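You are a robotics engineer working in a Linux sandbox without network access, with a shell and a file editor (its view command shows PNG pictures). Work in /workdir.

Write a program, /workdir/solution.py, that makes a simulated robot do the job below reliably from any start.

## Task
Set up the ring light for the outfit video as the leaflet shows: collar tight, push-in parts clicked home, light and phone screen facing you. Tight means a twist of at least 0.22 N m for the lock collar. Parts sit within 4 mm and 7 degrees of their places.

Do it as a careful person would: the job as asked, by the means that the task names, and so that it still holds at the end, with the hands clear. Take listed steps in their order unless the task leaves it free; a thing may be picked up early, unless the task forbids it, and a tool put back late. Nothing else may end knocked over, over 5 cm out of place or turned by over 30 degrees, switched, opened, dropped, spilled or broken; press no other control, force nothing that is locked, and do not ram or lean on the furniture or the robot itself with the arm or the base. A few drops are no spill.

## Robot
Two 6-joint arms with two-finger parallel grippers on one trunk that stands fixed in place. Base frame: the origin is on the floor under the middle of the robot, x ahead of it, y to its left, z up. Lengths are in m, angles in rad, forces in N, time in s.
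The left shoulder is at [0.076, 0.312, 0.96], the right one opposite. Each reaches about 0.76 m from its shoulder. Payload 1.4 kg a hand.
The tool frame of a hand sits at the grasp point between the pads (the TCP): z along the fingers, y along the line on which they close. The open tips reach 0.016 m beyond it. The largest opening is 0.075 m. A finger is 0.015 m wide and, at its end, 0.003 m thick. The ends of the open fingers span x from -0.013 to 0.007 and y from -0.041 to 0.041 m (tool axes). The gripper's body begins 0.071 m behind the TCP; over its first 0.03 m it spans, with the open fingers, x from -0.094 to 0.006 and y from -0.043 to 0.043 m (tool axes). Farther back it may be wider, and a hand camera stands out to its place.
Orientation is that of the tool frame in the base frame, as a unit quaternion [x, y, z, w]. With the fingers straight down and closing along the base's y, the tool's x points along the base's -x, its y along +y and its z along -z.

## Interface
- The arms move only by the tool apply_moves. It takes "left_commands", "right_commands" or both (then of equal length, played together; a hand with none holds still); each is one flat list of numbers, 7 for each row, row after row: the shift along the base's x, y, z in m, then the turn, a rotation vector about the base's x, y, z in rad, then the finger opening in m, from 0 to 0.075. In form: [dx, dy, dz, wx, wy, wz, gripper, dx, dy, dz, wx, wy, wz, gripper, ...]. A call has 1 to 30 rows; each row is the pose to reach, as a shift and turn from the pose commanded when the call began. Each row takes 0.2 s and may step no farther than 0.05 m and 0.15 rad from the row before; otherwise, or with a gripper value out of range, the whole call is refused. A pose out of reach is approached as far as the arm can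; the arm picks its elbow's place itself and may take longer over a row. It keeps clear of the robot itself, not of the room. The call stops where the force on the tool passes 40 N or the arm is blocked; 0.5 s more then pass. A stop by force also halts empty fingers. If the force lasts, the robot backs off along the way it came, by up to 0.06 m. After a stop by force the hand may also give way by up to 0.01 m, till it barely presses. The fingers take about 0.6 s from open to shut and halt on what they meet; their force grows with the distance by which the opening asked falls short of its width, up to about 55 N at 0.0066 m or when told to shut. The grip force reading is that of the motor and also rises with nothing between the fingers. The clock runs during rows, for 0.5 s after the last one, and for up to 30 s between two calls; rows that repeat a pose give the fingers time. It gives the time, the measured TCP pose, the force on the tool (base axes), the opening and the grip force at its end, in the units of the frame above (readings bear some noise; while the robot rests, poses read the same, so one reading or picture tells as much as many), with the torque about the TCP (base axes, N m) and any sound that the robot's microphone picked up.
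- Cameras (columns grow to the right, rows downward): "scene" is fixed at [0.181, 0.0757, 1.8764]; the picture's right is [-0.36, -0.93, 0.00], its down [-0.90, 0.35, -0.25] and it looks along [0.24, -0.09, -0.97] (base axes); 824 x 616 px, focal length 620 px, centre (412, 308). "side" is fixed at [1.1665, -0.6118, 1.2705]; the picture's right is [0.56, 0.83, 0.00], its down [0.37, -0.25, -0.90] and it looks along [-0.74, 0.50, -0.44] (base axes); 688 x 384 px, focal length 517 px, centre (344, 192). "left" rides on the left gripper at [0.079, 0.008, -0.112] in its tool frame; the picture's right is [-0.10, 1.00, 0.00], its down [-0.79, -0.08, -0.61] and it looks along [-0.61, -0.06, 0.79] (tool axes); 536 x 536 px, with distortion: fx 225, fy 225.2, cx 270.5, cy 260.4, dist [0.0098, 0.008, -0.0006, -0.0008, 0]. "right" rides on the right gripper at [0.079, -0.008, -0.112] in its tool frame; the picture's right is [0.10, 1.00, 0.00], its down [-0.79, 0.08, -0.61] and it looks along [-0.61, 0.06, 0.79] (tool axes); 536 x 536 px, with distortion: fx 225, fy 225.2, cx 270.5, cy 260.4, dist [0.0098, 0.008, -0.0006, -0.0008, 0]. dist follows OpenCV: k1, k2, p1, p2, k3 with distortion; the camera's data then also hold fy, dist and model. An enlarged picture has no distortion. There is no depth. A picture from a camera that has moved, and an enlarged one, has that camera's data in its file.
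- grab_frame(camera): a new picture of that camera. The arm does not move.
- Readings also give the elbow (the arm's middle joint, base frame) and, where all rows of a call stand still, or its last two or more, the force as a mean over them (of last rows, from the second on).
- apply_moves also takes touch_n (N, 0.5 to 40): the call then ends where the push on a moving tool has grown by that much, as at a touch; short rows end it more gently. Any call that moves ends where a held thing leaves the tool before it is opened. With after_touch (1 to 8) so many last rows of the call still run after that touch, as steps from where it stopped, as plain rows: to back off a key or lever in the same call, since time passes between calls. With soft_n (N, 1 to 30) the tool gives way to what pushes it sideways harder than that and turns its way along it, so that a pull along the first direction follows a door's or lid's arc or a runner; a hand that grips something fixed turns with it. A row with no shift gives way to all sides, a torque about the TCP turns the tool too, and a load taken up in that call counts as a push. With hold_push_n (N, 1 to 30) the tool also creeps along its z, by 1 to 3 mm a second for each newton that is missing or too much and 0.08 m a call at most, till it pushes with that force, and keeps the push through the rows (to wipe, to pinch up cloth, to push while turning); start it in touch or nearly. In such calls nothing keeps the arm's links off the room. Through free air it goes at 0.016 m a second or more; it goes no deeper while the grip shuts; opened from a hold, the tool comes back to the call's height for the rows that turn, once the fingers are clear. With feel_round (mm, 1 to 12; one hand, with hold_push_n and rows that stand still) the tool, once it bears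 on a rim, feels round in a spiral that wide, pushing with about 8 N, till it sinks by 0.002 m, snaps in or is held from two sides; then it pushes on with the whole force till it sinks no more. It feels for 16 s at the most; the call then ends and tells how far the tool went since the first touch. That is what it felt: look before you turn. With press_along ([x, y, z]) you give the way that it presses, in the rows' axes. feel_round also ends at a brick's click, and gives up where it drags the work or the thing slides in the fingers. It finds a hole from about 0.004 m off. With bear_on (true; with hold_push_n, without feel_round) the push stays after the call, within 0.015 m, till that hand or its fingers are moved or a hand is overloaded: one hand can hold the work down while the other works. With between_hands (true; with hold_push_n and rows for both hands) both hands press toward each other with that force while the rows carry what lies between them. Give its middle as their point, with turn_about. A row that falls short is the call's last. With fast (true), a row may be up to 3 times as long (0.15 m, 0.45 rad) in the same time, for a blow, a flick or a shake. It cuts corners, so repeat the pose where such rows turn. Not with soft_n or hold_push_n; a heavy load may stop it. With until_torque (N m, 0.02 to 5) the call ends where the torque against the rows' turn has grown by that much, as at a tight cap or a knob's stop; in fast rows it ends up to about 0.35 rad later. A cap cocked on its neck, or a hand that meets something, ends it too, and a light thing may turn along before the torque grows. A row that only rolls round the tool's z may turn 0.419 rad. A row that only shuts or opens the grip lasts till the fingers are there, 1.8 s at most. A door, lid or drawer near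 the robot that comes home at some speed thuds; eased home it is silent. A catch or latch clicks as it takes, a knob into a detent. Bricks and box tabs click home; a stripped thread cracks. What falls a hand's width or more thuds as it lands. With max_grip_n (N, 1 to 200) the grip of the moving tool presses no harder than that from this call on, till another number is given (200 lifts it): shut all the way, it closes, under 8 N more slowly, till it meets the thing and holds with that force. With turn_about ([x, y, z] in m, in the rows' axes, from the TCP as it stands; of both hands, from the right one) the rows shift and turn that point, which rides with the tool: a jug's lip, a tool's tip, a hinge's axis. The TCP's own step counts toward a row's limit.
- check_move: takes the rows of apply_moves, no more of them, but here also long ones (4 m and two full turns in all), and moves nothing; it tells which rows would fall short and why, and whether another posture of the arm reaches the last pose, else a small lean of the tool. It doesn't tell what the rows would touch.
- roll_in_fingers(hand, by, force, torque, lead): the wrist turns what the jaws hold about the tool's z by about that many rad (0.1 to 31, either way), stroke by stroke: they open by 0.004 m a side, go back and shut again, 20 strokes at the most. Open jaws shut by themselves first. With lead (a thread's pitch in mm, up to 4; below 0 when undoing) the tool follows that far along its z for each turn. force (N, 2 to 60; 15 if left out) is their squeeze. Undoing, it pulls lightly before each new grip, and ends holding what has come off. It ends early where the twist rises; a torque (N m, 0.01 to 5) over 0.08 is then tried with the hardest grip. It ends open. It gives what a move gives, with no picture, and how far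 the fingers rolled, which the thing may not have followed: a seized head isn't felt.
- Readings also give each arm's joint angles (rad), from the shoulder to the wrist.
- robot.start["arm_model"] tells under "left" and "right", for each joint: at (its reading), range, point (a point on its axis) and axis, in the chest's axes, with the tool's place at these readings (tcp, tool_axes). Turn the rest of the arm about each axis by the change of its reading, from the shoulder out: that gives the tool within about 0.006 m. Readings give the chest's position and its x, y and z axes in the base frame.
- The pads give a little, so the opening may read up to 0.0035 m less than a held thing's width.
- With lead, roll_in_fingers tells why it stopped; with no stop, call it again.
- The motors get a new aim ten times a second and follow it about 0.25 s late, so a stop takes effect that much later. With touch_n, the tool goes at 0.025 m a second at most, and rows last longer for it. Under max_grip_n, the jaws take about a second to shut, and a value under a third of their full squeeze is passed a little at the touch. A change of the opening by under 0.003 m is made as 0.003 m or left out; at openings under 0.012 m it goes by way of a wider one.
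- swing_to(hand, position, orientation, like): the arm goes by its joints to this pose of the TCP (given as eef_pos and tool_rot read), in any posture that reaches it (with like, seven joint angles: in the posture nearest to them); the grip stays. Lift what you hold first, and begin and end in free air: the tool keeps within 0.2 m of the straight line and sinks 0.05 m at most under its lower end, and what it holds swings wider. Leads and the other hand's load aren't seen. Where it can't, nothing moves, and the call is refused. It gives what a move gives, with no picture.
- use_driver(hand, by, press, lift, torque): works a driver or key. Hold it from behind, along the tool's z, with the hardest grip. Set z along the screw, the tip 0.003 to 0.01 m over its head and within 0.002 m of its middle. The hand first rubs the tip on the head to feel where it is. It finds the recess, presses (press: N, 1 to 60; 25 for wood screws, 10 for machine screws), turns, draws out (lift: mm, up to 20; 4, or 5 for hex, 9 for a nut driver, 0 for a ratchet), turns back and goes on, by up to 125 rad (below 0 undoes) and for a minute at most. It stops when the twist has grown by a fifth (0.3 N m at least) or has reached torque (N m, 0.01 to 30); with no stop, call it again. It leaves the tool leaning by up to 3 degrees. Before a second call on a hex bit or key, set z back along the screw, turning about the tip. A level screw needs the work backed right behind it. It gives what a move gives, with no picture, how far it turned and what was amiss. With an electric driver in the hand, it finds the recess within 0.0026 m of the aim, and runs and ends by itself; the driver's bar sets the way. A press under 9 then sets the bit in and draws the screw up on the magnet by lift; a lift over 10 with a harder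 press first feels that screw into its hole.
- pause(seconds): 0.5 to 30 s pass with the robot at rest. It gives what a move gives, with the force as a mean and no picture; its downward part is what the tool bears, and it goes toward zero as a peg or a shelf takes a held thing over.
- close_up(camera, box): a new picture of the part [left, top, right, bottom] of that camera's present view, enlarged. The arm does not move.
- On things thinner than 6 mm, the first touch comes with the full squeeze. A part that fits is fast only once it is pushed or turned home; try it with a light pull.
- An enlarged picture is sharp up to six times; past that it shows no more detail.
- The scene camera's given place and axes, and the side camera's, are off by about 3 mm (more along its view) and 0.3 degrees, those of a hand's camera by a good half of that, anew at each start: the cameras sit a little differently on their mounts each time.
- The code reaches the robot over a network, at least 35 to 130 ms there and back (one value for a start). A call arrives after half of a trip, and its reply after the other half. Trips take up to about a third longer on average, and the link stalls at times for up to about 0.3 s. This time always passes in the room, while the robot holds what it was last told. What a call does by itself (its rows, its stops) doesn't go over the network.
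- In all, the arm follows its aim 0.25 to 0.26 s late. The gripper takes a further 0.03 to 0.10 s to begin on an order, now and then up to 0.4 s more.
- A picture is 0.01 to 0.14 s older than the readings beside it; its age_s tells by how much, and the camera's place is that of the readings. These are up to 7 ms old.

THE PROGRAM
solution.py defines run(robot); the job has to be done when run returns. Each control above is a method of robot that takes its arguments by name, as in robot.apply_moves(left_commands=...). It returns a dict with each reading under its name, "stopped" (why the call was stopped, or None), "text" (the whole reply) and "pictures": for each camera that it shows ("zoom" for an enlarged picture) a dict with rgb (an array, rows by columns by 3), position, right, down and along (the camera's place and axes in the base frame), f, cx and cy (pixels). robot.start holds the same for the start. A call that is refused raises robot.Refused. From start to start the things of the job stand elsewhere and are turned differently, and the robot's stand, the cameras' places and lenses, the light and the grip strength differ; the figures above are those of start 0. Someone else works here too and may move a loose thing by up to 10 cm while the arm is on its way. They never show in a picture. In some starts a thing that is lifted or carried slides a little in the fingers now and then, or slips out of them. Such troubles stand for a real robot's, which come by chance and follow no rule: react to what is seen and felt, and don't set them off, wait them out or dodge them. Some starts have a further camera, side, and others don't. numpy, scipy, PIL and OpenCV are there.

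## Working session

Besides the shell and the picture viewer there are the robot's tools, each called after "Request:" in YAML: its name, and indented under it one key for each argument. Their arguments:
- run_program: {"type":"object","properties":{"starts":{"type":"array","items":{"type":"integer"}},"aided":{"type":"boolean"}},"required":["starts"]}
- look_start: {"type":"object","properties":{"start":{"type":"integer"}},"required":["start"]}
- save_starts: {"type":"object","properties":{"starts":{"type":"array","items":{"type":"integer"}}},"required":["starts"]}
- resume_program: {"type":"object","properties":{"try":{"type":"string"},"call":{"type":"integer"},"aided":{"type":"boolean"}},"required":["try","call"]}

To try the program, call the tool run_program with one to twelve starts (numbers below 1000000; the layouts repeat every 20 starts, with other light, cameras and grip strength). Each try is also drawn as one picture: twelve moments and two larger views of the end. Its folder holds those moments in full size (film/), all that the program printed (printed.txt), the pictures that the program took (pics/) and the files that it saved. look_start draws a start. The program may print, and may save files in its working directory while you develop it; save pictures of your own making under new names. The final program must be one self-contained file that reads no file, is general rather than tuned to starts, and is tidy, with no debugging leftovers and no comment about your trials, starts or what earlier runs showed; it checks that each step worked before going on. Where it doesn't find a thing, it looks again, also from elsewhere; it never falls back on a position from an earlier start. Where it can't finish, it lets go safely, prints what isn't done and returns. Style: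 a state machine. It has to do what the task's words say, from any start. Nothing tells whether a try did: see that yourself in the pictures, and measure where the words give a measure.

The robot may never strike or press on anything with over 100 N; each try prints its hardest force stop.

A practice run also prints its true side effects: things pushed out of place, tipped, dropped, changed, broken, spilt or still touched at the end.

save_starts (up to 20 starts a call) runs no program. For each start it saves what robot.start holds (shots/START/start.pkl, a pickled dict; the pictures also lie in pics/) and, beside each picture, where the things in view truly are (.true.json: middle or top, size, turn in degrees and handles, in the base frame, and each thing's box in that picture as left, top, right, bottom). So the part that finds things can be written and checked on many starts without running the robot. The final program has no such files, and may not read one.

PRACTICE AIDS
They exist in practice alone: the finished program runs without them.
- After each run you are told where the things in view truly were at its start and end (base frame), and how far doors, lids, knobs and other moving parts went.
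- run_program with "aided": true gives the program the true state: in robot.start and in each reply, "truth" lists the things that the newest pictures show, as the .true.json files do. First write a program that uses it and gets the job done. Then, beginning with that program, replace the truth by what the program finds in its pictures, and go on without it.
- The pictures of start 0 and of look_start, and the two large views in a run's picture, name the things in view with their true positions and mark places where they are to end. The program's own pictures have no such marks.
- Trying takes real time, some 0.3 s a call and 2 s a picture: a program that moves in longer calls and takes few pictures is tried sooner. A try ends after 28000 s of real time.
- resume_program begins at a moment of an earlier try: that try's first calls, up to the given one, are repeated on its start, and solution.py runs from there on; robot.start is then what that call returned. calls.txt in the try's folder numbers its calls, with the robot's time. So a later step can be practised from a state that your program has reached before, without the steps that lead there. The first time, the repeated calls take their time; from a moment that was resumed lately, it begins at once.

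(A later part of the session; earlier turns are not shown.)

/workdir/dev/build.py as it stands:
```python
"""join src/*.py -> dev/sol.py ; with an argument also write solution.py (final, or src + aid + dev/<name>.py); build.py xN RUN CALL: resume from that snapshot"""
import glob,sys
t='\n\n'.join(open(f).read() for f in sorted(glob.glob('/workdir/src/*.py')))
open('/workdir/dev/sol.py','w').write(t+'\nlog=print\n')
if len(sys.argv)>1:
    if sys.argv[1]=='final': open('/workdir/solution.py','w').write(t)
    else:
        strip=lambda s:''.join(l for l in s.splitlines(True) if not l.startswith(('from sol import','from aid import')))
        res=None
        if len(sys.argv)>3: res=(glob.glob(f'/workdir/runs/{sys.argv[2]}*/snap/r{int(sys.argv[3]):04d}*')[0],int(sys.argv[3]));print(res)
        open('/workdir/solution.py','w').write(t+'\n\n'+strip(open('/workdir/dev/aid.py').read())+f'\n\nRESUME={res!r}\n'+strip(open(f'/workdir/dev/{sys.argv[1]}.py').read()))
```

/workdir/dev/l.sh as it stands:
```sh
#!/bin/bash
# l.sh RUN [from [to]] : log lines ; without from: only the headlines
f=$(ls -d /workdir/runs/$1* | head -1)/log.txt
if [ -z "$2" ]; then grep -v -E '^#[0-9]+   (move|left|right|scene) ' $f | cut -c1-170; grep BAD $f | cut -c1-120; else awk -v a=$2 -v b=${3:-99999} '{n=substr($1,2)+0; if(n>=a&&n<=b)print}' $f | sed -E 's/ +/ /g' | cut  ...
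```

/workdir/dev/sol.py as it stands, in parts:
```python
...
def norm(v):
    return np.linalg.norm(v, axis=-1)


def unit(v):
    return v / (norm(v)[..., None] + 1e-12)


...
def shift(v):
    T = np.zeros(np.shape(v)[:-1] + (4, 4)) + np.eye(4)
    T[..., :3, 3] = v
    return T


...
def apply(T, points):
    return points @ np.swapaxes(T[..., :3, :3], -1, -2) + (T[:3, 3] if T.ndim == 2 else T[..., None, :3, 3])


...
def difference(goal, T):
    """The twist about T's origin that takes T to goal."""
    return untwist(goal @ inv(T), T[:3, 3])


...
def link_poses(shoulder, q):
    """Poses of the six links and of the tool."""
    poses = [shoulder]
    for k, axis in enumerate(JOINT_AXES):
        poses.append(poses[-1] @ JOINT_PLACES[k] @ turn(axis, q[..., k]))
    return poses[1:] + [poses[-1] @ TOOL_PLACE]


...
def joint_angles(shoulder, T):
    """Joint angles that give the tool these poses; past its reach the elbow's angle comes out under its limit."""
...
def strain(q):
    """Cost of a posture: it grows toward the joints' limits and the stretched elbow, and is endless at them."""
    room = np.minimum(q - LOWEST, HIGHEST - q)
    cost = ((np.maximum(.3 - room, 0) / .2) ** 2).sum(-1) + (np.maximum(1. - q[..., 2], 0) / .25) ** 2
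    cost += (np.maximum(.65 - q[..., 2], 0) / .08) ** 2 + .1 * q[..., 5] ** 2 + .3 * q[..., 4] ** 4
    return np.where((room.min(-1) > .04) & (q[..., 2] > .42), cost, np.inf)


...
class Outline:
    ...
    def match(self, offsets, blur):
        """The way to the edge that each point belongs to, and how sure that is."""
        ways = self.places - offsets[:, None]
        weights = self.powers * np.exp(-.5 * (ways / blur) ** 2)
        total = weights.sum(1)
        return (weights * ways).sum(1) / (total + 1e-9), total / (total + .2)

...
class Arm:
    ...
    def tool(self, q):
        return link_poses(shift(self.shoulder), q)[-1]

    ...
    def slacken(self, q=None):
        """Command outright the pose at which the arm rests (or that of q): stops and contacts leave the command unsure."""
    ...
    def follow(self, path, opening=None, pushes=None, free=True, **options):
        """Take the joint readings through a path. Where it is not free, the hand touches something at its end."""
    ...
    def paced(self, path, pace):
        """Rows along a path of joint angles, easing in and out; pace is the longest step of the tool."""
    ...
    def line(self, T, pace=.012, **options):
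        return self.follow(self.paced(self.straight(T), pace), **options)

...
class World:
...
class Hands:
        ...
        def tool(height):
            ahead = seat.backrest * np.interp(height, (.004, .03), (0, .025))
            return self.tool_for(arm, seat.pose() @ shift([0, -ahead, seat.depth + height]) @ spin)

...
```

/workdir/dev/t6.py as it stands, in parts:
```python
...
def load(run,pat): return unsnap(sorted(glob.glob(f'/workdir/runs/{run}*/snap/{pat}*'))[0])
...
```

```bash
cd /workdir/dev; for s in 27 28 31; do echo == $s; grep -E 'STATE|SETBACK|SEATED|PRESSED|PLAN|END|SAYS|REFUSED' ../runs/037_start$s/log.txt | cut -c1-150 | grep -v -E 'STATE (inspect|insert|recover|survey)|snap' | head -32; done; cat ../src/i_slide.py
```

```text
== 27
#33 STATE place_base battery t 61.9 wall 88
#35 PLAN battery right legs 1 price 1.3 w 0.05 tilt 1 -> 0 cpu0.2
#54 STATE place_base battery t 87.7 wall 112
#56 PLAN knob right legs 1 price 2.8 w 0.026000000000000002 tilt 0 -> 0 cpu2.7
#73 STATE place_base battery t 115.2 wall 139
#88 SAYS ['heard: thud']
#91 SAYS ['stopped in row 8 (left hand): the force on the tool passed its limit at 40 N (the readings are from after the stop); the commanded pose is 
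#115 STATE place_base battery t 163.5 wall 265
#153 STATE place_base battery t 213.9 wall 363
#154 STATE fetch battery t 213.9 wall 364
#154 PLAN battery right legs 1 price 1.5 w 0.05 tilt 1 -> 0 cpu0.4
#184 SEATED battery True True [-90.75 -36.12  17.75] tilt 1.6
#185 STATE fetch second battery t 256.6 wall 426
#187 PLAN second battery right legs 1 price 2.2 w 0.04 tilt 20 -> 20 cpu0.5
#219 SEATED second battery True True [-23.87 -37.54  17.67] tilt 0.8
#220 STATE fetch remote t 302.9 wall 506
#224 PLAN remote none cpu0.2
#224 SETBACK no grip reaches the remote in ['fetch', '_p', 'plan']
#238 STATE fetch remote t 322.2 wall 541
#238 PLAN remote none cpu0.2
#238 SETBACK no grip reaches the remote in ['fetch', '_p', 'plan']
#251 STATE fetch remote t 328.1 wall 557
#251 PLAN remote none cpu0.2
#251 SETBACK no grip reaches the remote in ['fetch', '_p', 'plan']
#265 STATE fetch remote t 333.4 wall 573
#265 PLAN remote none cpu0.2
#265 SETBACK no grip reaches the remote in ['fetch', '_p', 'plan']
== 28
#33 STATE place_base battery t 65.0 wall 91
#64 STATE place_base battery t 93.0 wall 129
#65 STATE fetch battery t 93.0 wall 130
#67 PLAN battery right legs 1 price 2.1 w 0.05 tilt 18 -> 20 cpu0.4
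#69 SETBACK the battery is not where it was in ['fetch', 'take', 'grip']
#87 STATE fetch battery t 115.8 wall 173
#89 PLAN battery right legs 1 price 2.0 w 0.05 tilt 18 -> 20 cpu0.4
#122 SEATED battery True True [-91.63 -36.12  17.66] tilt 1.1
#123 STATE fetch second battery t 168.6 wall 250
#125 PLAN second battery right legs 1 price 1.7 w 0.05 tilt 1 -> 0 cpu0.4
#161 SEATED second battery True True [-23.17 -36.29  17.37] tilt 1.3
#163 STATE fetch remote t 223.0 wall 335
#167 PLAN remote right legs 2 price 8.6 w 0.032 tilt 40 -> 0 cpu0.3
#178 STATE relay remote t 246.2 wall 359
#191 STATE fetch remote t 263.5 wall 384
#194 PLAN remote right legs 1 price 0.5 w 0.032 tilt 0 -> 0 cpu0.0
#218 SEATED remote True False [ 98.13 -36.28  14.46] tilt 0.5
#220 STATE fetch knob t 305.8 wall 436
#222 PLAN knob right legs 1 price 3.5 w 0.026000000000000002 tilt 20 -> 20 cpu3.3
#237 SETBACK the fingers missed the knob in ['fetch', 'take', 'grip']
#251 STATE fetch knob t 337.9 wall 480
#251 PLAN knob right legs 1 price 3.4 w 0.026000000000000002 tilt 20 -> 20 cpu3.1
#266 SETBACK the fingers missed the knob in ['fetch', 'take', 'grip']
#280 STATE fetch knob t 370.8 wall 520
#280 PLAN knob right legs 1 price 3.4 w 0.026000000000000002 tilt 20 -> 20 cpu3.1
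#295 SETBACK the fingers missed the knob in ['fetch', 'take', 'grip']
== 31
#33 STATE place_base battery t 61.9 wall 93
#69 STATE place_base battery t 100.5 wall 148
#70 STATE fetch battery t 100.5 wall 149
#72 PLAN battery right legs 1 price 1.9 w 0.05 tilt 10 -> 10 cpu0.4
#120 SEATED battery True True [-91.42 -35.93  16.52] tilt 0.8
#121 STATE fetch second battery t 167.6 wall 259
#123 PLAN second battery right legs 1 price 3.6 w 0.04 tilt 49 -> 60 cpu0.0
#163 SEATED second battery True False [-24.07 -37.75  19.27] tilt 1.8
#163 STATE press second battery t 231.8 wall 360
#163 PLAN second battery right legs 1 price 2.7 w 0.05 tilt 2 -> 2 cpu0.5
#176 PRESSED True
#177 SEATED second battery True True [-23.51 -36.29  17.29] tilt 1.0
#179 STATE fetch remote t 252.0 wall 388
#181 PLAN remote right legs 1 price 0.8 w 0.032 tilt 11 -> 10 cpu0.0
#215 SEATED remote True False [ 97.78 -36.88  15.22] tilt 0.4
#217 STATE fetch knob t 315.0 wall 471
#219 PLAN knob right legs 1 price 4.1 w 0.026000000000000002 tilt 35 -> 35 cpu0.5
#280 SEATED knob True True [ 41.79 -35.74  14.41] tilt 0.4
#281 STATE fetch crossbar t 407.5 wall 625
#284 PLAN crossbar none cpu0.3
#284 SETBACK no grip reaches the crossbar in ['fetch', '_p', 'plan']
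#296 STATE fetch crossbar t 426.5 wall 656
#296 PLAN crossbar none cpu0.3
#296 SETBACK no grip reaches the crossbar in ['fetch', '_p', 'plan']
#307 STATE fetch crossbar t 432.3 wall 670
#307 PLAN crossbar none cpu0.3
#307 SETBACK no grip reaches the crossbar in ['fetch', '_p', 'plan']
#318 STATE fetch crossbar t 437.6 wall 684
#318 PLAN crossbar none cpu0.3
#318 SETBACK no grip reaches the crossbar in ['fetch', '_p', 'plan']
# ---------------------------------------------------------------------------------------------------------------------
# The base is too heavy to lift, so it is slid and turned by its post. Its places are (x, y, yaw) on the board.

PLATE = np.array([.13, .075])
SWEEP_ROOM = .016
WORK_ROOM = .022
SLIDE_LIFT = 6.
SLIDE_FRICTION = 7.
FRICTION_RADIUS = .12


def on_board(world, places):
    return world.board.pose() @ shift(places * [1, 1, 0]) @ turn(2, places[..., 2])


def board_place(world, T):
    local = inv(world.board.pose()) @ T
    return np.r_[local[:2, 3], heading(local)]


def stretch(way):
    """How far a change of place takes the plate's rim."""
    return norm(way[..., :2]) + FRICTION_RADIUS * abs(way[..., 2])


def course_through(*places, spacing=.012):
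    legs = [np.linspace(a, b, int(stretch(b - a) / spacing) + 2)[1:] for a, b in zip(places, places[1:]) if stretch(b - a) > MM]
    return np.concatenate([[places[0]], *legs])


def plate_gaps(places, points):
    """Distances of points on the board from the plate, at each of its places."""
    away = points[:, :2] - places[:, None, :2]
    c, s = np.cos(places[:, 2:]), np.sin(places[:, 2:])
    local = np.stack([c * away[..., 0] + s * away[..., 1], c * away[..., 1] - s * away[..., 0]], -1)
    return norm((abs(local) - PLATE + .012).clip(0)) - .012


def swept_points(world, course):
    """Points over all the floor that the plate passes on its course."""
    x, y = np.meshgrid(np.linspace(-1, 1, 24), np.linspace(-1, 1, 16))
    plate = np.c_[np.c_[x.ravel(), y.ravel()] * (PLATE + SWEEP_ROOM), np.full(x.size, .012)]
    return apply(on_board(world, course[::-2]), plate).reshape(-1, 3)


def working_cost(world, places):
    """How awkward the arms will find a base that stands at these places."""
    T = on_board(world, places)
    post, socket = (apply(T, np.array([[x, POST[1], 0]]) * MM)[:, 0, :2] for x in (0, -SOCKET))
    reaches = np.c_[norm(post - world.right.shoulder[:2]) - .45, norm(socket - world.left.shoulder[:2]) - .52,
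                    norm(post - world.left.shoulder[:2]) - .61].clip(0)
    return reaches @ [25, 15, 25] + reaches ** 2 @ [250, 100, 250]


def slide_plan(world, base):
    """The cheapest course that brings the base round to the front and within easy reach, and the things in its way."""
    start, back = board_place(world, base.pose()), inv(world.board.pose())
    others = [thing for thing in world.things if thing.known and thing is not base and not thing.rides_on(base)]
    outlines = []
    for thing in others:
        points = apply(back @ thing.pose(), thing.shape.cloud)
        points = points[points[:, 2] > .003]
        outlines.append(points[np.unique(np.round(points[:, :2] / .008), axis=0, return_index=True)[1]])
    points, firsts = np.concatenate(outlines), np.cumsum([0] + [len(outline) for outline in outlines[:-1]])
    prices = np.array([{CROSSBAR: 4.}.get(thing.kind, 1.5 if thing.kind.loose else 1e3) + thing.bother for thing in others])
    leeway = plate_gaps(start[None], points)[0] - .003

    def met(places, room):
        return np.logical_or.reduceat((plate_gaps(places, points) < np.minimum(room, leeway)).any(0), firsts)

    def swept(a, b):
        return met(course_through(a, b, spacing=.025), SWEEP_ROOM)

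    def grid(xs, ys):
        return np.array([(x, y, 0) for x in xs for y in ys]) * MM

    goals = np.r_[grid(range(10, 200, 15), range(-85, 50, 15)), [np.clip(start * [1, 1, 0], [0, -.095, 0], [.2, .06, 0])]]
    crowding = np.logical_or.reduceat(plate_gaps(goals, points) < WORK_ROOM * (goals != goals[-1]).any(1)[:, None] * .3
                                      + WORK_ROOM * .7, firsts, 1)
    goal_costs = working_cost(world, goals)
    likely = np.argsort(goal_costs + crowding @ prices)[:40]
    pivots = [start * [1, 1, 0]] + list(grid(range(-10, 141, 25), range(-50, 41, 15)) if abs(start[2]) > .15 else [])
    offers = []
    for pivot, yaw in itertools.product(pivots, (start[2], start[2] - np.sign(start[2]) * 2 * PI)):
        if abs(yaw) < 4:
            first, turned = np.r_[start[:2], yaw], np.r_[pivot[:2], yaw]
            before = swept(first, turned) | swept(turned, pivot)
            toll = 2 * (stretch(turned - first) + stretch(pivot - turned)) + .2 * abs(yaw) * working_cost(world, pivot[None])[0]
            if before @ prices < 1e3:
                offers += [(toll + 2 * stretch(goals[k] - pivot) + goal_costs[k], before | crowding[k], (first, turned, pivot, goals[k]))
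                           for k in likely]
    best = np.inf, None, None
    for cost, hit, places in sorted(offers, key=lambda offer: offer[0] + offer[1] @ prices):
        if cost + hit @ prices >= best[0]:
            break
        hit = hit | swept(*places[2:])
        best = min(best, (cost + hit @ prices, hit, places), key=lambda offer: offer[0])
    if best[0] > 1e3:
        raise Setback('the base is hemmed in')
    return course_through(*best[2]), [thing for thing, hit in zip(others, best[1]) if hit]


def slide_grip(world, base, course):
    """The arm and grip that take the base farthest along its course, and how many places of it they cover."""
    grips, widths, costs = base.kind.grips
    spanning = (costs == 0) & (-.78 < grips[:, 2, 2]) & (grips[:, 2, 2] < -.3)
    grips, widths = grips[spanning] @ shift(.006 * UP), widths[spanning]
    tools = on_board(world, course)[:, None] @ grips
    cloud, offers = world.obstacles(without=[thing for thing in world.things if thing is base or thing.rides_on(base)]), []
    for arm in world.arms:
        strains = strain(arm.solve(tools))
        strains[0] = np.maximum(strains[0], strain(arm.solve(backed(tools[0], STAND_OFF))))
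        covered = np.logical_and.accumulate(strains < 4.5)
        for k in np.flatnonzero(covered[1]):
            count = covered[:, k].sum()
            offers.append((strains[:count, k].mean() - count - 8 * (count == len(course)), arm, k, count))
    found = []
    for cost, arm, k, count in sorted(offers, key=lambda offer: offer[0]):
        if found and cost > min(offer[0] for offer in found):
            break

        def clear(T, opening=widths[k]):
            return world.gap(arm.body(arm.true_links(arm.solve(T)), opening), cloud) > .012

        if clear(backed(tools[0, k], STAND_OFF), OPEN):
            cut = next((n for n in range(count) if not clear(tools[n, k])), count)
            while cut > 1 and not (np.isfinite(strain(arm.solve(backed(tools[cut - 1, k], STAND_OFF))))
                                   and clear(backed(tools[cut - 1, k], STAND_OFF), OPEN)):
                cut -= 1
            if cut > 1:
                found.append((cost + count - cut + 8 * (cut < count == len(course)), Leg(arm, grips[k], widths[k], 0), cut))
    if not found:
        raise Setback('no grip can slide the base')
    return min(found, key=lambda offer: offer[0])[1:]


def slide(hands, base, leg, course):
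    """Drag the base through the course, a stretch at a time, easing its weight and allowing for friction."""
    world, arm = hands.world, leg.arm
    hands.grip(base, leg)
    lag = np.zeros(3)
    for part in np.array_split(np.arange(1, len(course)), -(-len(course) // 7)):
        places = np.r_[course[part[0] - 1:part[-1] + 1], course[part[-1:]]]
        ways = np.diff(places, axis=0)
        ways[-1] = ways[-2]
        places = places[1:] + np.outer(np.linspace(0, 1, len(places))[1:], lag)
        pushes = []
        for T, way in zip(on_board(world, places), unit(ways * [1, 1, FRICTION_RADIUS]) * SLIDE_FRICTION):
            pushes.append(wrench(world.board.pose()[:3, :2] @ way[:2], T[:3, 3], way[2] * FRICTION_RADIUS * UP)
                          + wrench(SLIDE_LIFT * UP, (T @ leg.grip)[:3, 3]))
        path = arm.solve(on_board(world, places) @ leg.grip)
        if not np.isfinite(strain(path)).all() or arm.follow(path, pushes=pushes, free=False):
            break
        base.loosen(3, 4, about=arm.pose()[:3, 3])
        hands.check_hold(arm)
        miss = course[part[-1]] - board_place(world, base.pose())
        miss[2] = (miss[2] + PI) % (2 * PI) - PI
        log('SLIDE miss', miss * 1e3, 'tilt', base.pose()[:3, 2], 'z', base.pose()[2, 3])
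        if norm(miss[:2]) > .025:
            break
        lag = (lag + .7 * miss).clip([-.02, -.02, -.25], [.02, .02, .25])
    arm.follow(arm.straight(on_board(world, board_place(world, base.pose())) @ leg.grip, count=3), free=False)
    hands.let_go(arm)
    base.put(on_board(world, board_place(world, base.pose())), [6, 6, .7], [.4, .4, 3])
    if not world.look(arm.camera, base):
        raise Setback('the base is not where it was slid to')
```

View /workdir/runs/037_start27/film.png

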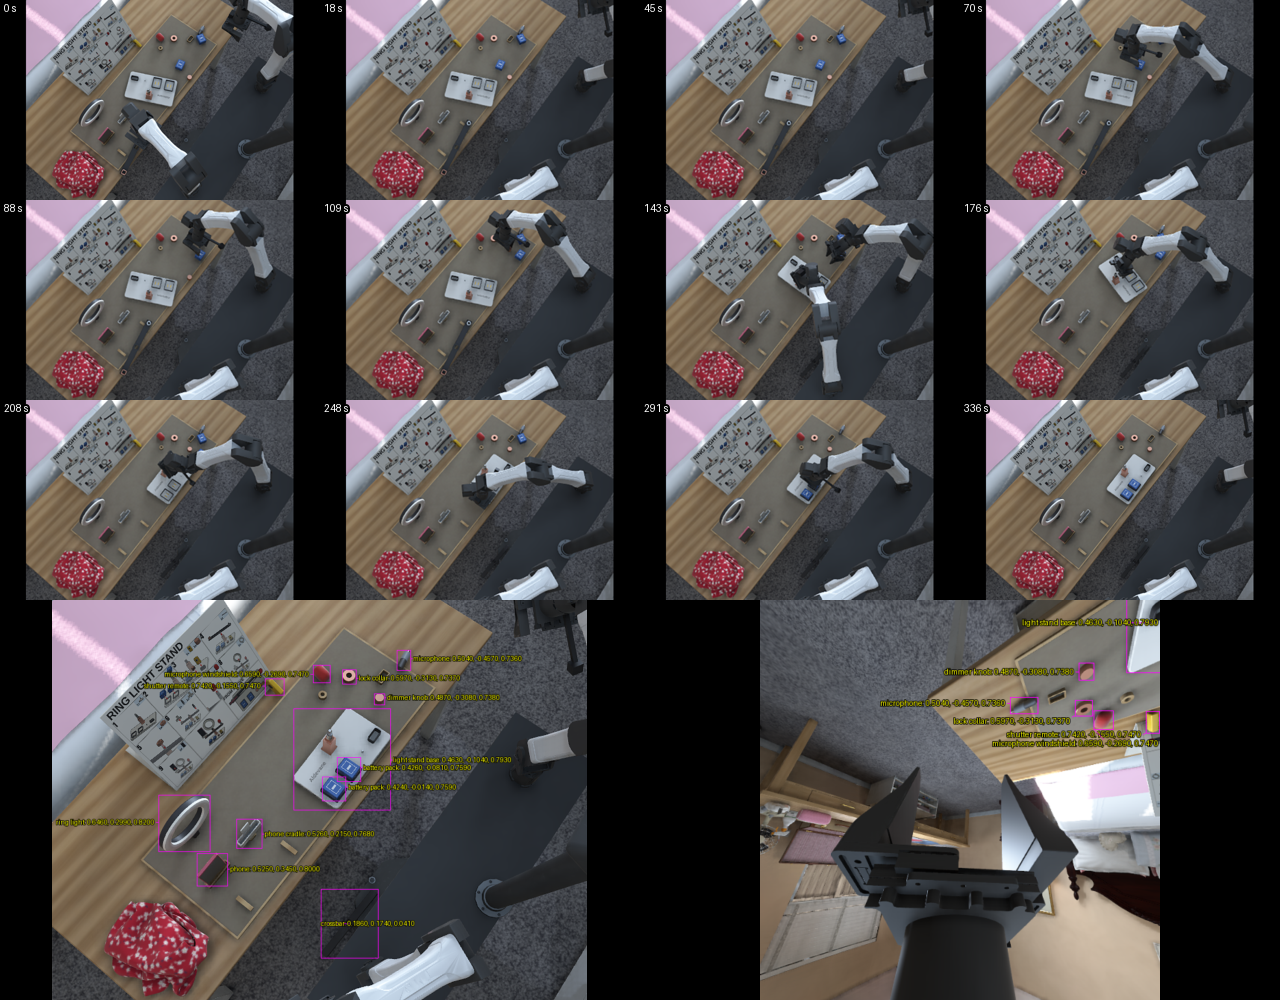

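```bash
cd /workdir/dev; ./l.sh 037_start27 73 116 | cut -c1-180 | grep -v settle | head -64; ls ../runs/037_start27/film | head -20
```

```text
#73 STATE place_base battery t 115.2 wall 139
#74 move right 16 travel park at [ 241. -468. 1125.] short [-2.8 1.2 -6.1] 1.3deg F [ 2. -0. 3.] w42.5
#75 move left 24 travel grip at [460. 34. 813.] short [ 2.7 -0.1 0.2] 0.9deg F [-2. 4. 1.] w47.0
#76 left base ok q0.69 s0 n567 moved [ 0.5 -0. -0.2] 0.2deg err [ 3.4 -1.2 2.1] cpu0.2
#77 move left 5 line grip at [485. 42. 793.] short [ 0.4 -2.1 2.8] 0.8deg F [-3. 2. 1.] w47.0
#78 left base ok q0.69 s0 n542 moved [ 0.2 0.7 -0.3] 0.1deg err [ 3.5 -1. 2. ] cpu0.1
#79 move left 5 line grip at [502. 47. 784.] short [-0.7 1.6 -2.7] 0.6deg F [-3. 2. 0.] w47.0
#83 move left 8 slide place_base at [493. -26. 789.] short [-5.8 -5.1 -9.5] 2.0deg F [ 0. 10. -6.] w30.0 push [-1. -7. 6.]
#84 left base ok q0.70 s2 n490 moved [ 4.4 0.6 -5.4] 2.7deg err [ 2.4 -6.1 4.6] cpu0.2
#84 SLIDE miss [ 5.99 -12.72 -61.21] tilt [-0. 0.01 1. ] z 0.7331165764719276
#85 move left 8 slide place_base at [507. -40. 792.] short [ -6.4 -8.1 -12.1] 3.6deg F [ 3. -2. -5.] w34.0 push [0. 0. 6.]
#86 left base BAD q0.22 s3 n427 moved [-0.3 -4. -6.4] 9.5deg err [-6.2 -7.2 3.3] cpu0.5
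#87 left base BAD q0.36 s1 n501 moved [-0.3 0.1 0.7] 6.2deg err [ 4.8 -6.9 3.8] cpu0.4
#88 SAYS ['heard: thud']
#88 move right 20 travel watcher at [ 425. -204. 883.] short [2.7 1. 1.3] 1.1deg F [ 1. -1. 2.] w42.5
#89 right base ok q0.71 s4 n558 moved [-2.8 8. -4. ] 9.1deg err [ 4.4 -0.8 1.7] cpu0.3
#90 move right 20 travel park at [ 240. -465. 1120.] short [-1.3 -2.4 0.2] 1.3deg F [ 0. 0. -3.] w42.5
#90 SLIDE miss [ 2.52 0.5 -131.88] tilt [-0. 0.01 1. ] z 0.7295755192794167
#91 SAYS ['stopped in row 8 (left hand): the force on the tool passed its limit at 40 N (the readings are from after the stop); the commanded pose is now the measured one']
#92 move left 8 slide place_base at [534. -58. 791.] short [ -4.7 -11.1 -9.5] 4.1deg F [ 1. -1. -2.] w31.8 push [0. 0. 6.]
#93 move left 3 slide place_base at [547. -62. 800.] short [-13.5 10.1 -19.9] 4.6deg F [ 2. -1. 6.] w9.6
#96 move left 8 line let_go at [511. -33. 830.] short [ 1.6 -0.9 4.4] 0.7deg F [ 1. -1. -0.] w37.7
#97 left base ok q0.67 s15 n549 moved [-12.5 15.6 1.3] 13.5deg err [ 4.9 -2.6 0.6] cpu0.4
#98 move left 27 travel park at [ 147. 471. 1105.] short [-2.5 1.4 -6.3] 1.3deg F [1. 0. 0.] w37.7
#99 scene board ok q0.67 s1 n471 moved [ 1.3 -4.3 -0.8] 0.1deg cpu0.1
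#100 scene board ok q0.56 s1 n609 moved [-0.2 -0.5 -0.5] 0.1deg cpu0.1
#100 STATE survey battery t 163.5 wall 243
#101 scene base ok q0.74 s2 n631 moved [-1. 1.2 1.9] 0.5deg err [ 4.3 -1.8 1. ] cpu0.1
#102 scene ring light ok q0.70 s0 n499 moved [ 0.4 -3.9 0.7] 0.0deg err [ 4. -0.8 0.8] cpu0.1
#103 scene phone ok q0.55 s1 n680 moved [ 0.9 -3.4 0.2] 0.3deg err [ 4.4 -1. -0. ] cpu0.3
#104 scene cradle ok q0.71 s0 n468 moved [ 0.7 -3.7 -0.8] 0.1deg err [ 3.8 -1.3 -0.4] cpu0.1
#105 scene crossbar BAD q0.10 s1 n654 moved [-1.6 -0. 0.1] 2.1deg err [197. 123.4 705.1] cpu0.3
#106 scene battery ok q0.73 s0 n680 moved [ 2.2 -0.2 1.2] 0.4deg err [ 3.5 -2.3 2.1] cpu0.1
#107 scene second battery ok q0.69 s1 n680 moved [ 0.1 -2.1 1.9] 0.7deg err [ 3.3 -1.6 2.9] cpu0.1
#108 scene remote ok q0.55 s0 n155 moved [-1.5 0.2 -0.5] 0.3deg err [ 3.8 -3.5 -3.6] cpu0.2
#109 scene collar ok q0.61 s0 n380 moved [ 0.1 -2.8 0.6] 0.1deg err [ 4.3 -2.8 0.5] cpu0.1
#110 scene knob ok q0.72 s0 n152 moved [ 1.4 -0.9 0.6] 0.6deg err [ 4.2 -2.4 0.5] cpu0.0
#111 scene windshield ok q0.76 s0 n162 moved [ 0.4 -3.4 0.4] 0.1deg err [ 4.3 -2.9 0.4] cpu0.1
#112 scene microphone ok q0.63 s0 n235 moved [ 0.4 -3.6 -0. ] 0.3deg err [ 3.7 -3.1 -0.3] cpu0.2
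#113 spot crossbar [745. 693. 738.] 0.25
#114 guises 0.38/0.41/0.04/87 0.51/0.37/0.07/13 0.46/0.52/0.17/103 0.36/0.53/0.18/103 0.14/0.20/-0.16/78 0.04/0.20/-0.16/78 0.46/0.56/0.21/103
#114 scene crossbar ok q0.55 s0 n331 moved [-4.7 0.5 -2.3] 0.2deg err [557.2 520.1 692. ] cpu0.2
#115 STATE place_base battery t 163.5 wall 265
#116 move right 24 travel grip at [512. -78. 813.] short [1.1 2.2 7.3] 1.7deg F [-3. -1. 2.] w46.6
00_0s.png
01_18s.png
02_45s.png
03_70s.png
04_88s.png
05_109s.png
06_143s.png
07_176s.png
08_208s.png
09_248s.png
10_291s.png
11_336s.png
```

```bash
cd /workdir/dev; ./l.sh 037_start28 220 238 | cut -c1-180; cat m.py top.py t17.py t6.py; sed -n 1,60p t13.py
```

```text
#220 STATE fetch knob t 305.8 wall 436
#221 move right 11 travel visit at [ 332. -133. 812.] short [-2.5 -2.1 -5.9] 0.6deg F [2. 2. 0.] w49.0
#222 guises 0.52/0.37/0.02/78 0.52/0.53/0.15/173 0.52/0.72/0.42/0 0.52/0.72/0.42/0 0.52/0.53/0.15/173
#222 right knob ok q0.72 s0 n203 moved [-0. -0. 0.] 1.2deg err [-5.9 -3.3 0.7] cpu0.1
#222 PLAN knob right legs 1 price 3.5 w 0.026000000000000002 tilt 20 -> 20 cpu3.3
#223 move right 7 travel grip at [ 283. -156. 794.] short [0.8 0.3 2.6] 0.7deg F [ 2. 1. -0.] w44.1
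#224 right knob ok q0.73 s0 n178 moved [ 0.6 -0.3 0.1] 0.1deg err [-5.4 -3.6 0.8] cpu0.0
#226 move right 4 line grip at [ 282. -155. 790.] short [ 11.5 0.8 -24.4] 0.5deg F [-1. -0. -0.] w44.1
#227 right knob ok q0.71 s1 n178 moved [-0.6 1.2 -0.1] 0.1deg err [-5.9 -2.7 0.6] cpu0.0
#229 move right 9 line grip at [ 283. -154. 789.] short [ 17.9 -0.5 -44. ] 0.8deg F [ 1. -1. -0.] w44.1
#229 settle [ 18.27 -0.27 -43.83 -10.57 2.04 -9.2 ] [1 1 0 1 0 1] [ -35.29 206.68 -0. -209.34 0. -28.16]
#231 move right 2 settle grip at [ 284. -155. 789.] short [ 13.7 -3.1 -45.1] 0.6deg F [-1. -0. 0.] w44.1
#231 settle [ 17.43 0.11 -43.91 -11.76 3.68 -6.24] [1 1 0 1 0 1] [ -32.1 206.7 -0. -207.46 0. -27.98]
#233 move right 2 settle grip at [ 284. -154. 788.] short [ 13.7 -3.6 -45. ] 0.7deg F [-0. -1. 0.] w44.1
#233 settle [ 17.48 -0.51 -43.73 -12.32 4.46 -8.26] [1 1 0 1 0 1] [ -34.16 205.64 -0. -205.53 0. -28.03]
#235 move right 2 settle grip at [ 284. -154. 788.] short [ 13.5 -3.8 -45. ] 0.7deg F [-1. 1. -0.] w44.1
#237 SETBACK the fingers missed the knob in ['fetch', 'take', 'grip']
#237 STATE recover knob t 328.2 wall 461
"""m.py RUN n1 n2_name ... : montage of fit overlays"""
import sys,glob,cv2,numpy as np
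from mont import montage
run=glob.glob(f'/workdir/runs/{sys.argv[1]}*')[0];F=[]
for a in sys.argv[2:]:
    n,_,name=a.partition('_');F+=sorted(glob.glob(f'{run}/fit/{int(n):04d}_*{name}*'))
cols=2 if len(F)<=4 else 3 if len(F)<=9 else 4
montage([cv2.imread(f)[:,:,::-1] for f in F],'/workdir/v/a.jpg',cols,536 if cols<4 else 400)
from t6 import *
def draw(w,extra=(),text='',S=800):
    im=np.full((int(.56*S),int(1.1*S),3),255,'u1');back=inv(w.board.pose())
    def px(p): l=apply(back,p);return np.c_[(l[:,0]+.55)*S,(.33-l[:,1])*S].astype(int)
    def dots(p,c):
        u=px(p);u=u[((u>=0)&(u<im.shape[1::-1])).all(1)];im[u[:,1],u[:,0]]=c
    for p,c in extra: dots(p,c)
    for f in w.fixtures: dots(f,(160,160,160))
    for t in w.things:
        if t.known: dots(apply(t.pose(),t.shape.cloud),(0,0,0) if t.kind.loose else (120,120,120))
    for t in w.things:
        if t.known and t.kind.loose: cv2.putText(im,t.name[:4],tuple(px(t.middle()[None])[0]),0,.4,(200,0,0),1)
    for a in w.arms:
        for r in (.4,.5): cv2.circle(im,tuple(px(a.shoulder[None])[0]),int(r*S),(0,200,200),1)
    cv2.putText(im,text,(4,16),0,.55,(0,0,200),1);return im
def sheet(ims,cols=2):
    ims=ims+[ims[0]*0]*(-len(ims)%cols);cv2.imwrite('/workdir/v/a.png',np.vstack([np.hstack(ims[i:i+cols]) for i in range(0,len(ims),cols)]))
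from top import *
import sys
ims=[]
for n in range(20):
    w,T=offline(n);base=T['base'];out=f'{n} ';t=time.process_time();ex=[]
    try:
      for it in range(8):
        course,block=slide_plan(w,base)
        if not block: break
        thing=block[0];thing.bother+=3;ex.append((apply(thing.pose(),thing.shape.cloud),(255,100,255)))
        try:
            lying = max(thing.kind.rests, key=lambda up: thing.pose()[2, :3] @ up)
            places,costs=free_places(w,thing,[lying],np.arange(24)*PI/12,2,swept_points(w,course))
            P=Planner(w,thing,places,LIFT,costs);leg=Planner.plan.__globals__['_plan'](P,lambda: free_places(w,thing,thing.kind.rests,QUARTERS,3))
            out+=f'{thing.name}({len(places)},{P.price(P.chain):.0f},{len(P.chain)}) ';thing.put(places[leg.goal] if leg.stopover is None else leg.stopover,1,1)
        except Setback as e: out+=f'[{e}] '
      out+=f'{course[0]*[1e3,1e3,57]} -> {course[-1]*1e3} cost {working_cost(w,course[-1:])}'
      ex.append((swept_points(w,course),(0,220,0)))
      while len(course)>1:
            leg,cut=slide_grip(w,base,course);out+=f' | {leg.arm.side} {cut}';course=course[cut-1:];base.put(on_board(w,course[0]),1,1)
    except Setback as e: out+=str(e)
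    print(out,'cpu%.1f'%(time.process_time()-t),flush=True);ims.append(draw(w,ex,str(n),S=440))
sheet(ims,4)
from off import *
import glob
def load(run,pat): return unsnap(sorted(glob.glob(f'/workdir/runs/{run}*/snap/{pat}*'))[0])
if __name__=='__main__':
    for n in ('s0044','s0046','s0064','s0066'):
        w=load('012_start1',n)[0];print(n,w.right.q,w.left.q)
    A,_=load('012_start0','r0302');w=A.world;p=A.part;seat=A.seat
    P=Planner(w,p,seat.pose()@p.kind.symmetries,seat.depth+.03);print(p.pose(),(inv(w.board.pose())@p.pose())[:3,3],np.isfinite(P.costs).sum(1),len(P.grips))
    for c in np.flatnonzero(np.isfinite(P.costs[0])): P.check(0,c)
    print(np.isfinite(P.costs[0]).sum(),P.costs[0].min())
    for c in np.flatnonzero(np.isfinite(P.costs[1])): P.check(1,c)
    print(np.isfinite(P.costs[1]).sum(),P.costs[1].min())
def moves(run):
    f=open(glob.glob(f'/workdir/runs/{run}*/moves.pkl')[0],'rb');L=[]
    while True:
        try: L.append(pickle.load(f))
        except EOFError: return L
from det import *
import aid,sol,sys
VERB='-v' in sys.argv
if not VERB: aid.log=sol.log=lambda *a:None
rows=[]
for n in [int(a) for a in sys.argv[1:] if a.isdigit()] or range(20,40):
    w=fake(n);tr=w.robot.truth;t0=time.process_time()
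    c=Chart(w,w.scene);find_board(w,c);find_leaflet(w,c);ims=[];s='';off=None
    for name in ('base','ring','phone','cradle','crossbar','battery','second battery','remote','collar','knob','windshield','microphone'):
        t=w.add(name,KINDS[name.split()[-1]]);k=w.robot.shots
        ok=find_in_holder(w,w.scene,t) if t.kind in HOLDERS else find(w,w.scene,t,c.spots(t))
        if not ok: s+=f' {name[:4]}:MISS';ims.append(np.zeros((130,130,3),'u1'));continue
        o=true_of(w,t);e=(t.middle()-o['centre'])*1e3
        if off is None: off=e*[1,1,0]
        k=w.robot.shots-k
        v=w.picture(w.scene,w.corners(t));f=w.fit(v,t);g=agreement(v,t.shape,t.pose(),w.screens(w.scene,t))
        tilt=np.degrees(np.arccos(t.pose()[2,2]));dy=(np.degrees(heading(t.pose()))-o['yaw']+180/t.kind.turns)%(360/t.kind.turns)-180/t.kind.turns
        s+=f' {name[:4]}:{(f.quality if f else 0)*100:.0f}/{g*100:.0f}'+(f'[{k}x]' if k>1 else '')+(f'(e{(e-off).round().astype(int).tolist()})'.replace(' ','') if norm(e-off)>5 else '')+(f'(t{tilt:.0f}:{o["tilt"]:.0f})' if abs(tilt-o['tilt'])>8 else '')+(f'(y{dy:.0f})' if abs(dy)>8 else '')
        im=overlay(v,f);uv=v.project(w.corners(t))[0];m=(uv.min(0)+uv.max(0))/2;r=np.ptp(uv,axis=0).max()*.55
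        ims.append(cv2.resize(cv2.getRectSubPix(im,(int(2*r),)*2,tuple(m)),(130,130),interpolation=cv2.INTER_AREA))
    print(n,s,'cpu%.0f'%(time.process_time()-t0),flush=True);rows.append(np.hstack(ims))
cv2.imwrite('../v/%s.jpg'%('b' if '-b' in sys.argv else 'a'),np.vstack(rows)[:,:,::-1],[cv2.IMWRITE_JPEG_QUALITY,92])
```

```bash
cd /workdir/dev; cat off.py; grep -h "out of reach" ../runs/037*/raw.txt ../runs/013*/raw.txt ../runs/023*/raw.txt | sed -E 's/.*(^#[0-9]+) .*right_eef_pos: (\[[^]]*\]).*right_joint angles: (\[[^]]*\]).*(row [0-9]+:[^)]*).*/\1 \2 \3 \4/' | cut -c1-220 | head -30; python - <<'E'
import pickle
s=pickle.load(open('/workdir/shots/0/start.pkl','rb'));print([k for k in s]);print(s['text'][:200]);print({k:v for k,v in s['arm_model'].items() if k not in('left','right')})
E
```

```text
"""offline world from the truth files (no robot)"""
from aid import *
import json
class Stub:
    def __init__(s,n): s.start=pickle.load(open(f'/workdir/shots/{n}/start.pkl','rb'));s.n=0
def truths(n):
    out=[]
    for cam in ('scene','side','left','right'):
        fn=f'/workdir/shots/{n}/pics/000_{cam}.true.json'
        if os.path.exists(fn): out+=[o for o in json.load(open(fn))['things'] if not any(o['name']==p['name'] and norm(np.subtract(o['centre'],p['centre']))<.01 for p in out)]
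    return out
def offline(n):
    w=World(Stub(n));tr=truths(n);T={}
    for a in w.arms: a.note_angles(a.home.copy())
    b=[o for o in tr if o['name'] in('phone','ring light')][0];w.board.put(shift([*b['centre'][:2],.729])@turn(2,np.radians(b['yaw']))@shift([.345,.02,0] if b['name']=='phone' else [.3,-.1,0]),1,.1);B=w.board.pose()
    if not any(o['name']=='leaflet' for o in tr): tr.append(dict(name='leaflet',centre=apply(B,np.array([-.02,.3,0])),yaw=b['yaw']))
    for o in tr:
        if o['name']=='floral shorts': w.fixtures.append(Hulls(np.array([[*c[:2],z] for c in o['corners']+o['own_corners'] for z in(.72,o['top_z'])])).cloud)
        if o['name']=='leaflet': w.fixtures.append(Hulls(apply(shift([*o['centre'][:2],.72])@turn(2,np.radians(o['yaw'])),np.array([(x,y,z) for x in(-.2,.2) for y,z in((-.085,0),(.02,.26),(.04,.26),(.085,0))]))).cloud)
        m=[k for k,v in TRUE.items() if v==o['name'] and k!='board']
        if not m: continue
        m=m[0];k=KINDS[m];name='second battery' if m in T else m;t=T[name]=w.add(name,k);R=turn(2,np.radians(o['yaw']))
        if o['tilt']>50: R=R@turn(0,PI/2)
        t.put(shift(o['centre'])@R@shift(-k.shape.middle),1,1)
    for name,p in (('ring',(-.3,.1,0)),('phone',(-.345,-.02,0)),('cradle',(-.215,-.02,0))):
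        if name not in T: T[name]=w.add(name,KINDS[name]);T[name].put(B@shift(p),1,1)
    return w,T
#225 [0.2872, -0.1435, 0.7932] [0.628, 0.168, 0.0, 2.471, 0.185, 1.761, 0.597] row 1: the arm would meet the robot's body; short by 0.003 m and 0.0 rad
#228 [0.2886, -0.1429, 0.7918] [0.628, 0.175, 0.0, 2.471, 0.173, 1.759, 0.597] row 2: the arm would meet the robot's body; short by 0.008 m and 0.0 rad
#230 [0.2892, -0.1432, 0.7917] [0.625, 0.176, 0.0, 2.471, 0.171, 1.759, 0.597] row 1: the arm would meet the robot's body; short by 0.025 m and 0.017 rad
#232 [0.2893, -0.1427, 0.7917] [0.627, 0.176, 0.0, 2.471, 0.169, 1.759, 0.597] row 1: the arm would meet the robot's body; short by 0.025 m and 0.017 rad
#234 [0.2898, -0.1423, 0.7917] [0.627, 0.176, 0.0, 2.471, 0.166, 1.759, 0.597] row 1: the arm would meet the robot's body; short by 0.025 m and 0.017 rad
#254 [0.2898, -0.1453, 0.7909] [0.62, 0.188, 0.0, 2.457, 0.188, 1.763, 0.597] row 2: the arm would meet the robot's body; short by 0.007 m and 0.017 rad
#257 [0.2909, -0.145, 0.7886] [0.62, 0.199, 0.0, 2.457, 0.178, 1.765, 0.597] row 2: the arm would meet the robot's body; short by 0.01 m and 0.0 rad
#259 [0.2908, -0.1446, 0.7887] [0.621, 0.197, 0.0, 2.457, 0.178, 1.765, 0.597] row 1: the arm would meet the robot's body; short by 0.025 m and 0.017 rad
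#261 [0.2908, -0.1446, 0.7887] [0.621, 0.197, 0.0, 2.457, 0.178, 1.765, 0.597] row 1: the arm would meet the robot's body; short by 0.023 m and 0.017 rad
#263 [0.291, -0.1448, 0.7887] [0.62, 0.199, 0.0, 2.457, 0.178, 1.765, 0.597] row 1: the arm would meet the robot's body; short by 0.023 m and 0.017 rad
#283 [0.2848, -0.1466, 0.7916] [0.628, 0.178, 0.0, 2.461, 0.209, 1.768, 0.607] row 2: the arm would meet the robot's body; short by 0.007 m and 0.017 rad
#286 [0.2868, -0.1455, 0.7907] [0.627, 0.183, 0.0, 2.461, 0.197, 1.766, 0.607] row 2: the arm would meet the robot's body; short by 0.009 m and 0.0 rad
#288 [0.2872, -0.1451, 0.7897] [0.627, 0.188, 0.0, 2.461, 0.192, 1.766, 0.607] row 1: the arm would meet the robot's body; short by 0.024 m and 0.0 rad
#290 [0.2874, -0.1449, 0.7898] [0.627, 0.188, 0.0, 2.461, 0.19, 1.766, 0.607] row 1: the arm would meet the robot's body; short by 0.023 m and 0.0 rad
#292 [0.2879, -0.1446, 0.7898] [0.627, 0.188, 0.0, 2.461, 0.188, 1.766, 0.607] row 1: the arm would meet the robot's body; short by 0.025 m and 0.0 rad
#384 [0.5288, -0.288, 0.8876] [0.129, 0.976, 0.0, 0.766, 1.532, 1.602, -1.749] row 11: joint 4 at its end (1 is at the shoulder
#781 [0.3777, -0.2459, 0.7838] [0.22, 0.234, 0.0, 2.609, -0.354, 1.723, 0.209] row 2: the arm would meet the robot's body; short by 0.007 m and 0.017 rad
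#782 [0.3769, -0.2453, 0.782] [0.222, 0.239, 0.0, 2.609, -0.354, 1.724, 0.209] row 1: the arm would meet the robot's body; short by 0.01 m and 0.035 rad
#783 [0.3768, -0.2452, 0.7817] [0.222, 0.241, 0.0, 2.609, -0.354, 1.724, 0.209] row 1: the arm would meet the robot's body; short by 0.003 m and 0.017 rad
['stopped', 'text', 'clock', 'left_eef_pos', 'left_tool_rot', 'left_ft_force', 'left_ft_torque', 'left_width', 'left_grasp_force', 'left_joint angles', 'left_elbow', 'right_eef_pos', 'right_tool_rot', 'right_ft_force', 'right_ft_torque', 'right_width', 'right_grasp_force', 'right_joint angles', 'right_elbow', 'chest position', 'chest axes', 'pictures', 'arm_model']
clock: 0.0
left_eef_pos: [0.318, 0.5347, 0.9539]
left_tool_rot: [-0.002, 1.0, 0.01, 0.005]
left_ft_force: [0.1, -0.1, -0.6]
left_ft_torque: [0.04, -0.03, 0.02]
left_width: 0.0749
left_grasp_force: 0.0
{}
```

```bash
cd /workdir/dev; cat > x10.py <<'E'
def run(robot):
    w=World(robot);rng=np.random.default_rng(1);out=[]
    for a in w.arms: a.follow(a.paced(np.linspace(a.q,a.home,12),.036));a.slacken()
    arm=w.right;sh=shift(arm.shoulder)
    mid=np.array([0,.3,1.6,.6,0,0.]);arm.follow(arm.paced(np.linspace(arm.q,mid+[0,-.2,-.2,0,0,0],12),.036));arm.slacken();O=arm.tool(arm.aim)
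    while len(out)<700:
        q=np.array([rng.uniform(-.9,1.1),rng.uniform(0,1.2),rng.uniform(1.3,2.6),rng.uniform(-1,1.4),rng.normal()*.4,rng.uniform(-1.9,1.9)*(rng.random()<.7)]);T=arm.tool(q)
        if not(np.isfinite(strain(q)) and .3<T[0,3]<.5 and .72<T[2,3]<.95 and T[2,2]<-.3): continue
        way=unit(np.array([-1,rng.normal()*.3,rng.normal()*.3]))*.22;E=shift(way)@T
        qs=joint_angles(sh,shift(np.outer(np.linspace(0,1,23),way))@T);ok=np.logical_and.accumulate(np.isfinite(strain(qs))).sum()
        if ok<8: continue
        way=way*(ok-1)/22;E=shift(way)@T
        try: r=robot.check_move(right_commands=[*difference(T,O),.045,*difference(E,O),.045])
        except robot.Refused as e: out.append((T,way,'REF '+str(e)));continue
        out.append((T,way,r['text']))
    pickle.dump((out,arm.shoulder),open('probe.pkl','wb'));print(*[o[2][:330] for o in out[:5]],sep='\n--\n')
E
python build.py x10
```

```text
(no output)
```

Request:
run_program:
  starts: [0]
  aided: true

```text
start 0: the program ran to its end; ended at 66 s after 706 calls; force stops 0; side effects: none; picture: runs/038_start0/film.png
truly, at the start (base frame, m): light stand base middle [0.545, 0.0, 0.793], turned -90.0 degrees; shutter remote middle [0.517, -0.205, 0.755], turned 151.0 degrees; crossbar middle [0.411, 0.218, 0.749], turned -97.0 degrees; phone middle [0.485, 0.345, 0.8], turned -90.0 degrees; battery pack middle [0.351, -0.205, 0.742], turned -176.0 degrees; battery pack middle [0.424, -0.313, 0.742], turned 6.0 degrees; dimmer knob middle [0.473, -0.453, 0.729], turned 111.0 degrees; lock collar middle [0.576, -0.414, 0.737], turned 168.0 degrees; ring light middle [0.605, 0.3, 0.82], turned -90.0 degrees; phone cradle middle [0.486, 0.215, 0.768], turned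 -90.0 degrees; microphone middle [0.654, -0.147, 0.74], turned -107.0 degrees; microphone windshield middle [0.587, -0.35, 0.747], turned -20.0 degrees; floral shorts middle [0.459, 0.569, 0.754], its own corners (two of the hem, then the upper outer ends) [[0.449, 0.523, 0.721], [0.578, 0.532, 0.721], [0.578, 0.636, 0.725], [0.429, 0.662, 0.722]], the middle of its top edge [0.535, 0.589, 0.721], 18% lying open
truly, at the end (base frame, m): light stand base middle [0.545, 0.0, 0.793], turned -90.0 degrees; shutter remote middle [0.517, -0.205, 0.755], turned 151.0 degrees; crossbar middle [0.411, 0.218, 0.749], turned -97.0 degrees; phone middle [0.485, 0.345, 0.8], turned -90.0 degrees; battery pack middle [0.351, -0.205, 0.742], turned -176.0 degrees; battery pack middle [0.424, -0.313, 0.742], turned 6.0 degrees; dimmer knob middle [0.473, -0.453, 0.729], turned 111.0 degrees; lock collar middle [0.576, -0.414, 0.737], turned 168.0 degrees; ring light middle [0.605, 0.3, 0.82], turned -90.0 degrees; phone cradle middle [0.486, 0.215, 0.768], turned -90.0 degrees; microphone middle [0.654, -0.147, 0.74], turned -107.0 degrees; microphone windshield middle [0.587, -0.35, 0.747], turned -20.0 degrees; floral shorts middle [0.459, 0.569, 0.754], its own corners (two of the hem, then the upper outer ends) [[0.449, 0.523, 0.721], [0.578, 0.532, 0.721], [0.578, 0.636, 0.725], [0.429, 0.662, 0.722]], the middle of its top edge [0.535, 0.589, 0.721], 18% lying open
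  move left 10 run <module> at [ 238.  464. 1118.] short [-0.4  1.2 -2. ] 1.0deg F [2. 1. 2.] w74.9
  move right 11 run <module> at [ 237. -463. 1117.] short [ 0.9 -1.9 -1.1] 0.5deg F [ 0.  0. -1.] w74.9
  move right 12 run <module> at [ 531. -301. 1131.] short [ 1.6 -0.1  2.4] 0.7deg F [-2. -1. -1.] w74.9
right hand would fall short: row 2 (row 2: the arm would meet the robot's body; short by 0.067 m and 0.0 rad; no clear posture reaches the last pose from here)
--
right hand would fall short: row 2 (row 2: the arm would meet the robot's body; short by 0.063 m and 0.0 rad; no clear posture reaches the last pose from here)
--
right hand would fall short: row 2 (row 2: the arm would meet the robot's body; short by 0.011 m and 0.0 rad; no clear posture reaches the last pose from here; it does with the tool turned by [-0.157, 0.192, -0.052] rad about the base axes)
--
every row is in reach
--
every row is in reach
```

```bash
cd /workdir/dev; cat > t18.py <<'E'
from aid import *
import re,collections
out,sh=pickle.load(open('/workdir/runs/038_start0/probe.pkl','rb'));S=shift(sh)
print(collections.Counter(re.sub(r'[-0-9.]+','N',re.sub(r'; (no clear|it does|another).*','',t))[:120] for _,_,t in out).most_common(6))
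B,F=[],[]
for T,way,t in out:
    m=re.match(r"right hand would fall short: row 2 \(row 2: the arm would meet the robot's body; short by ([0-9.]+) m",t)
    if m: B.append(shift(way*(1-float(m[1])/norm(way)))@T)
    elif t.startswith('every'): F.append(shift(way)@T)
B,F=np.array(B),np.array(F);print(len(B),len(F))
def pts(Ts):
    L=link_poses(S,joint_angles(S,Ts));cam=apply(Ts,np.array([[.086,0,-.12]]))[:,0];return cam,L[3][:,:3,3],L[4][:,:3,3],Ts[:,:3,3],apply(Ts,np.array([[-.044,0,-.08]]))[:,0]
if __name__=='__main__':
    im=np.full((900,1400,3),255,'u1')
    for Ts,c in ((F,(0,180,0)),(B,(0,0,255))):
        for k,P in enumerate(pts(Ts)):
            if k in(1,3): continue
            col={0:0,2:1,4:2}[k]
            for p in P:
                cv2.circle(im,(int(col*460+p[0]*1000),int(400-(p[2]-.7)*1000)),2,c,-1);cv2.circle(im,(int(col*460+p[0]*1000),int(650+(p[1]+.3)*500)),2,c,-1)
    for col in range(3):
        for x in range(0,450,50): cv2.line(im,(col*460+x,0),(col*460+x,900),(200,200,200) if x%100 else (120,120,120),1)
    for z in range(700,1100,50): cv2.line(im,(0,1100-z),(1400,1100-z),(200,200,200),1);cv2.putText(im,str(z),(0,1100-z),0,.4,(0,0,0))
    cv2.imwrite('../v/a.png',im)
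E
python t18.py
```

```text
[('every row is in reach', 370), ("right hand would fall short: row N (row N: the arm would meet the robot's body; short by N m and N rad", 329), ('right hand would fall short: row N, N (row N: joint N at its end (N is at the shoulder); short by N m and N rad', 1)]
329 370
```

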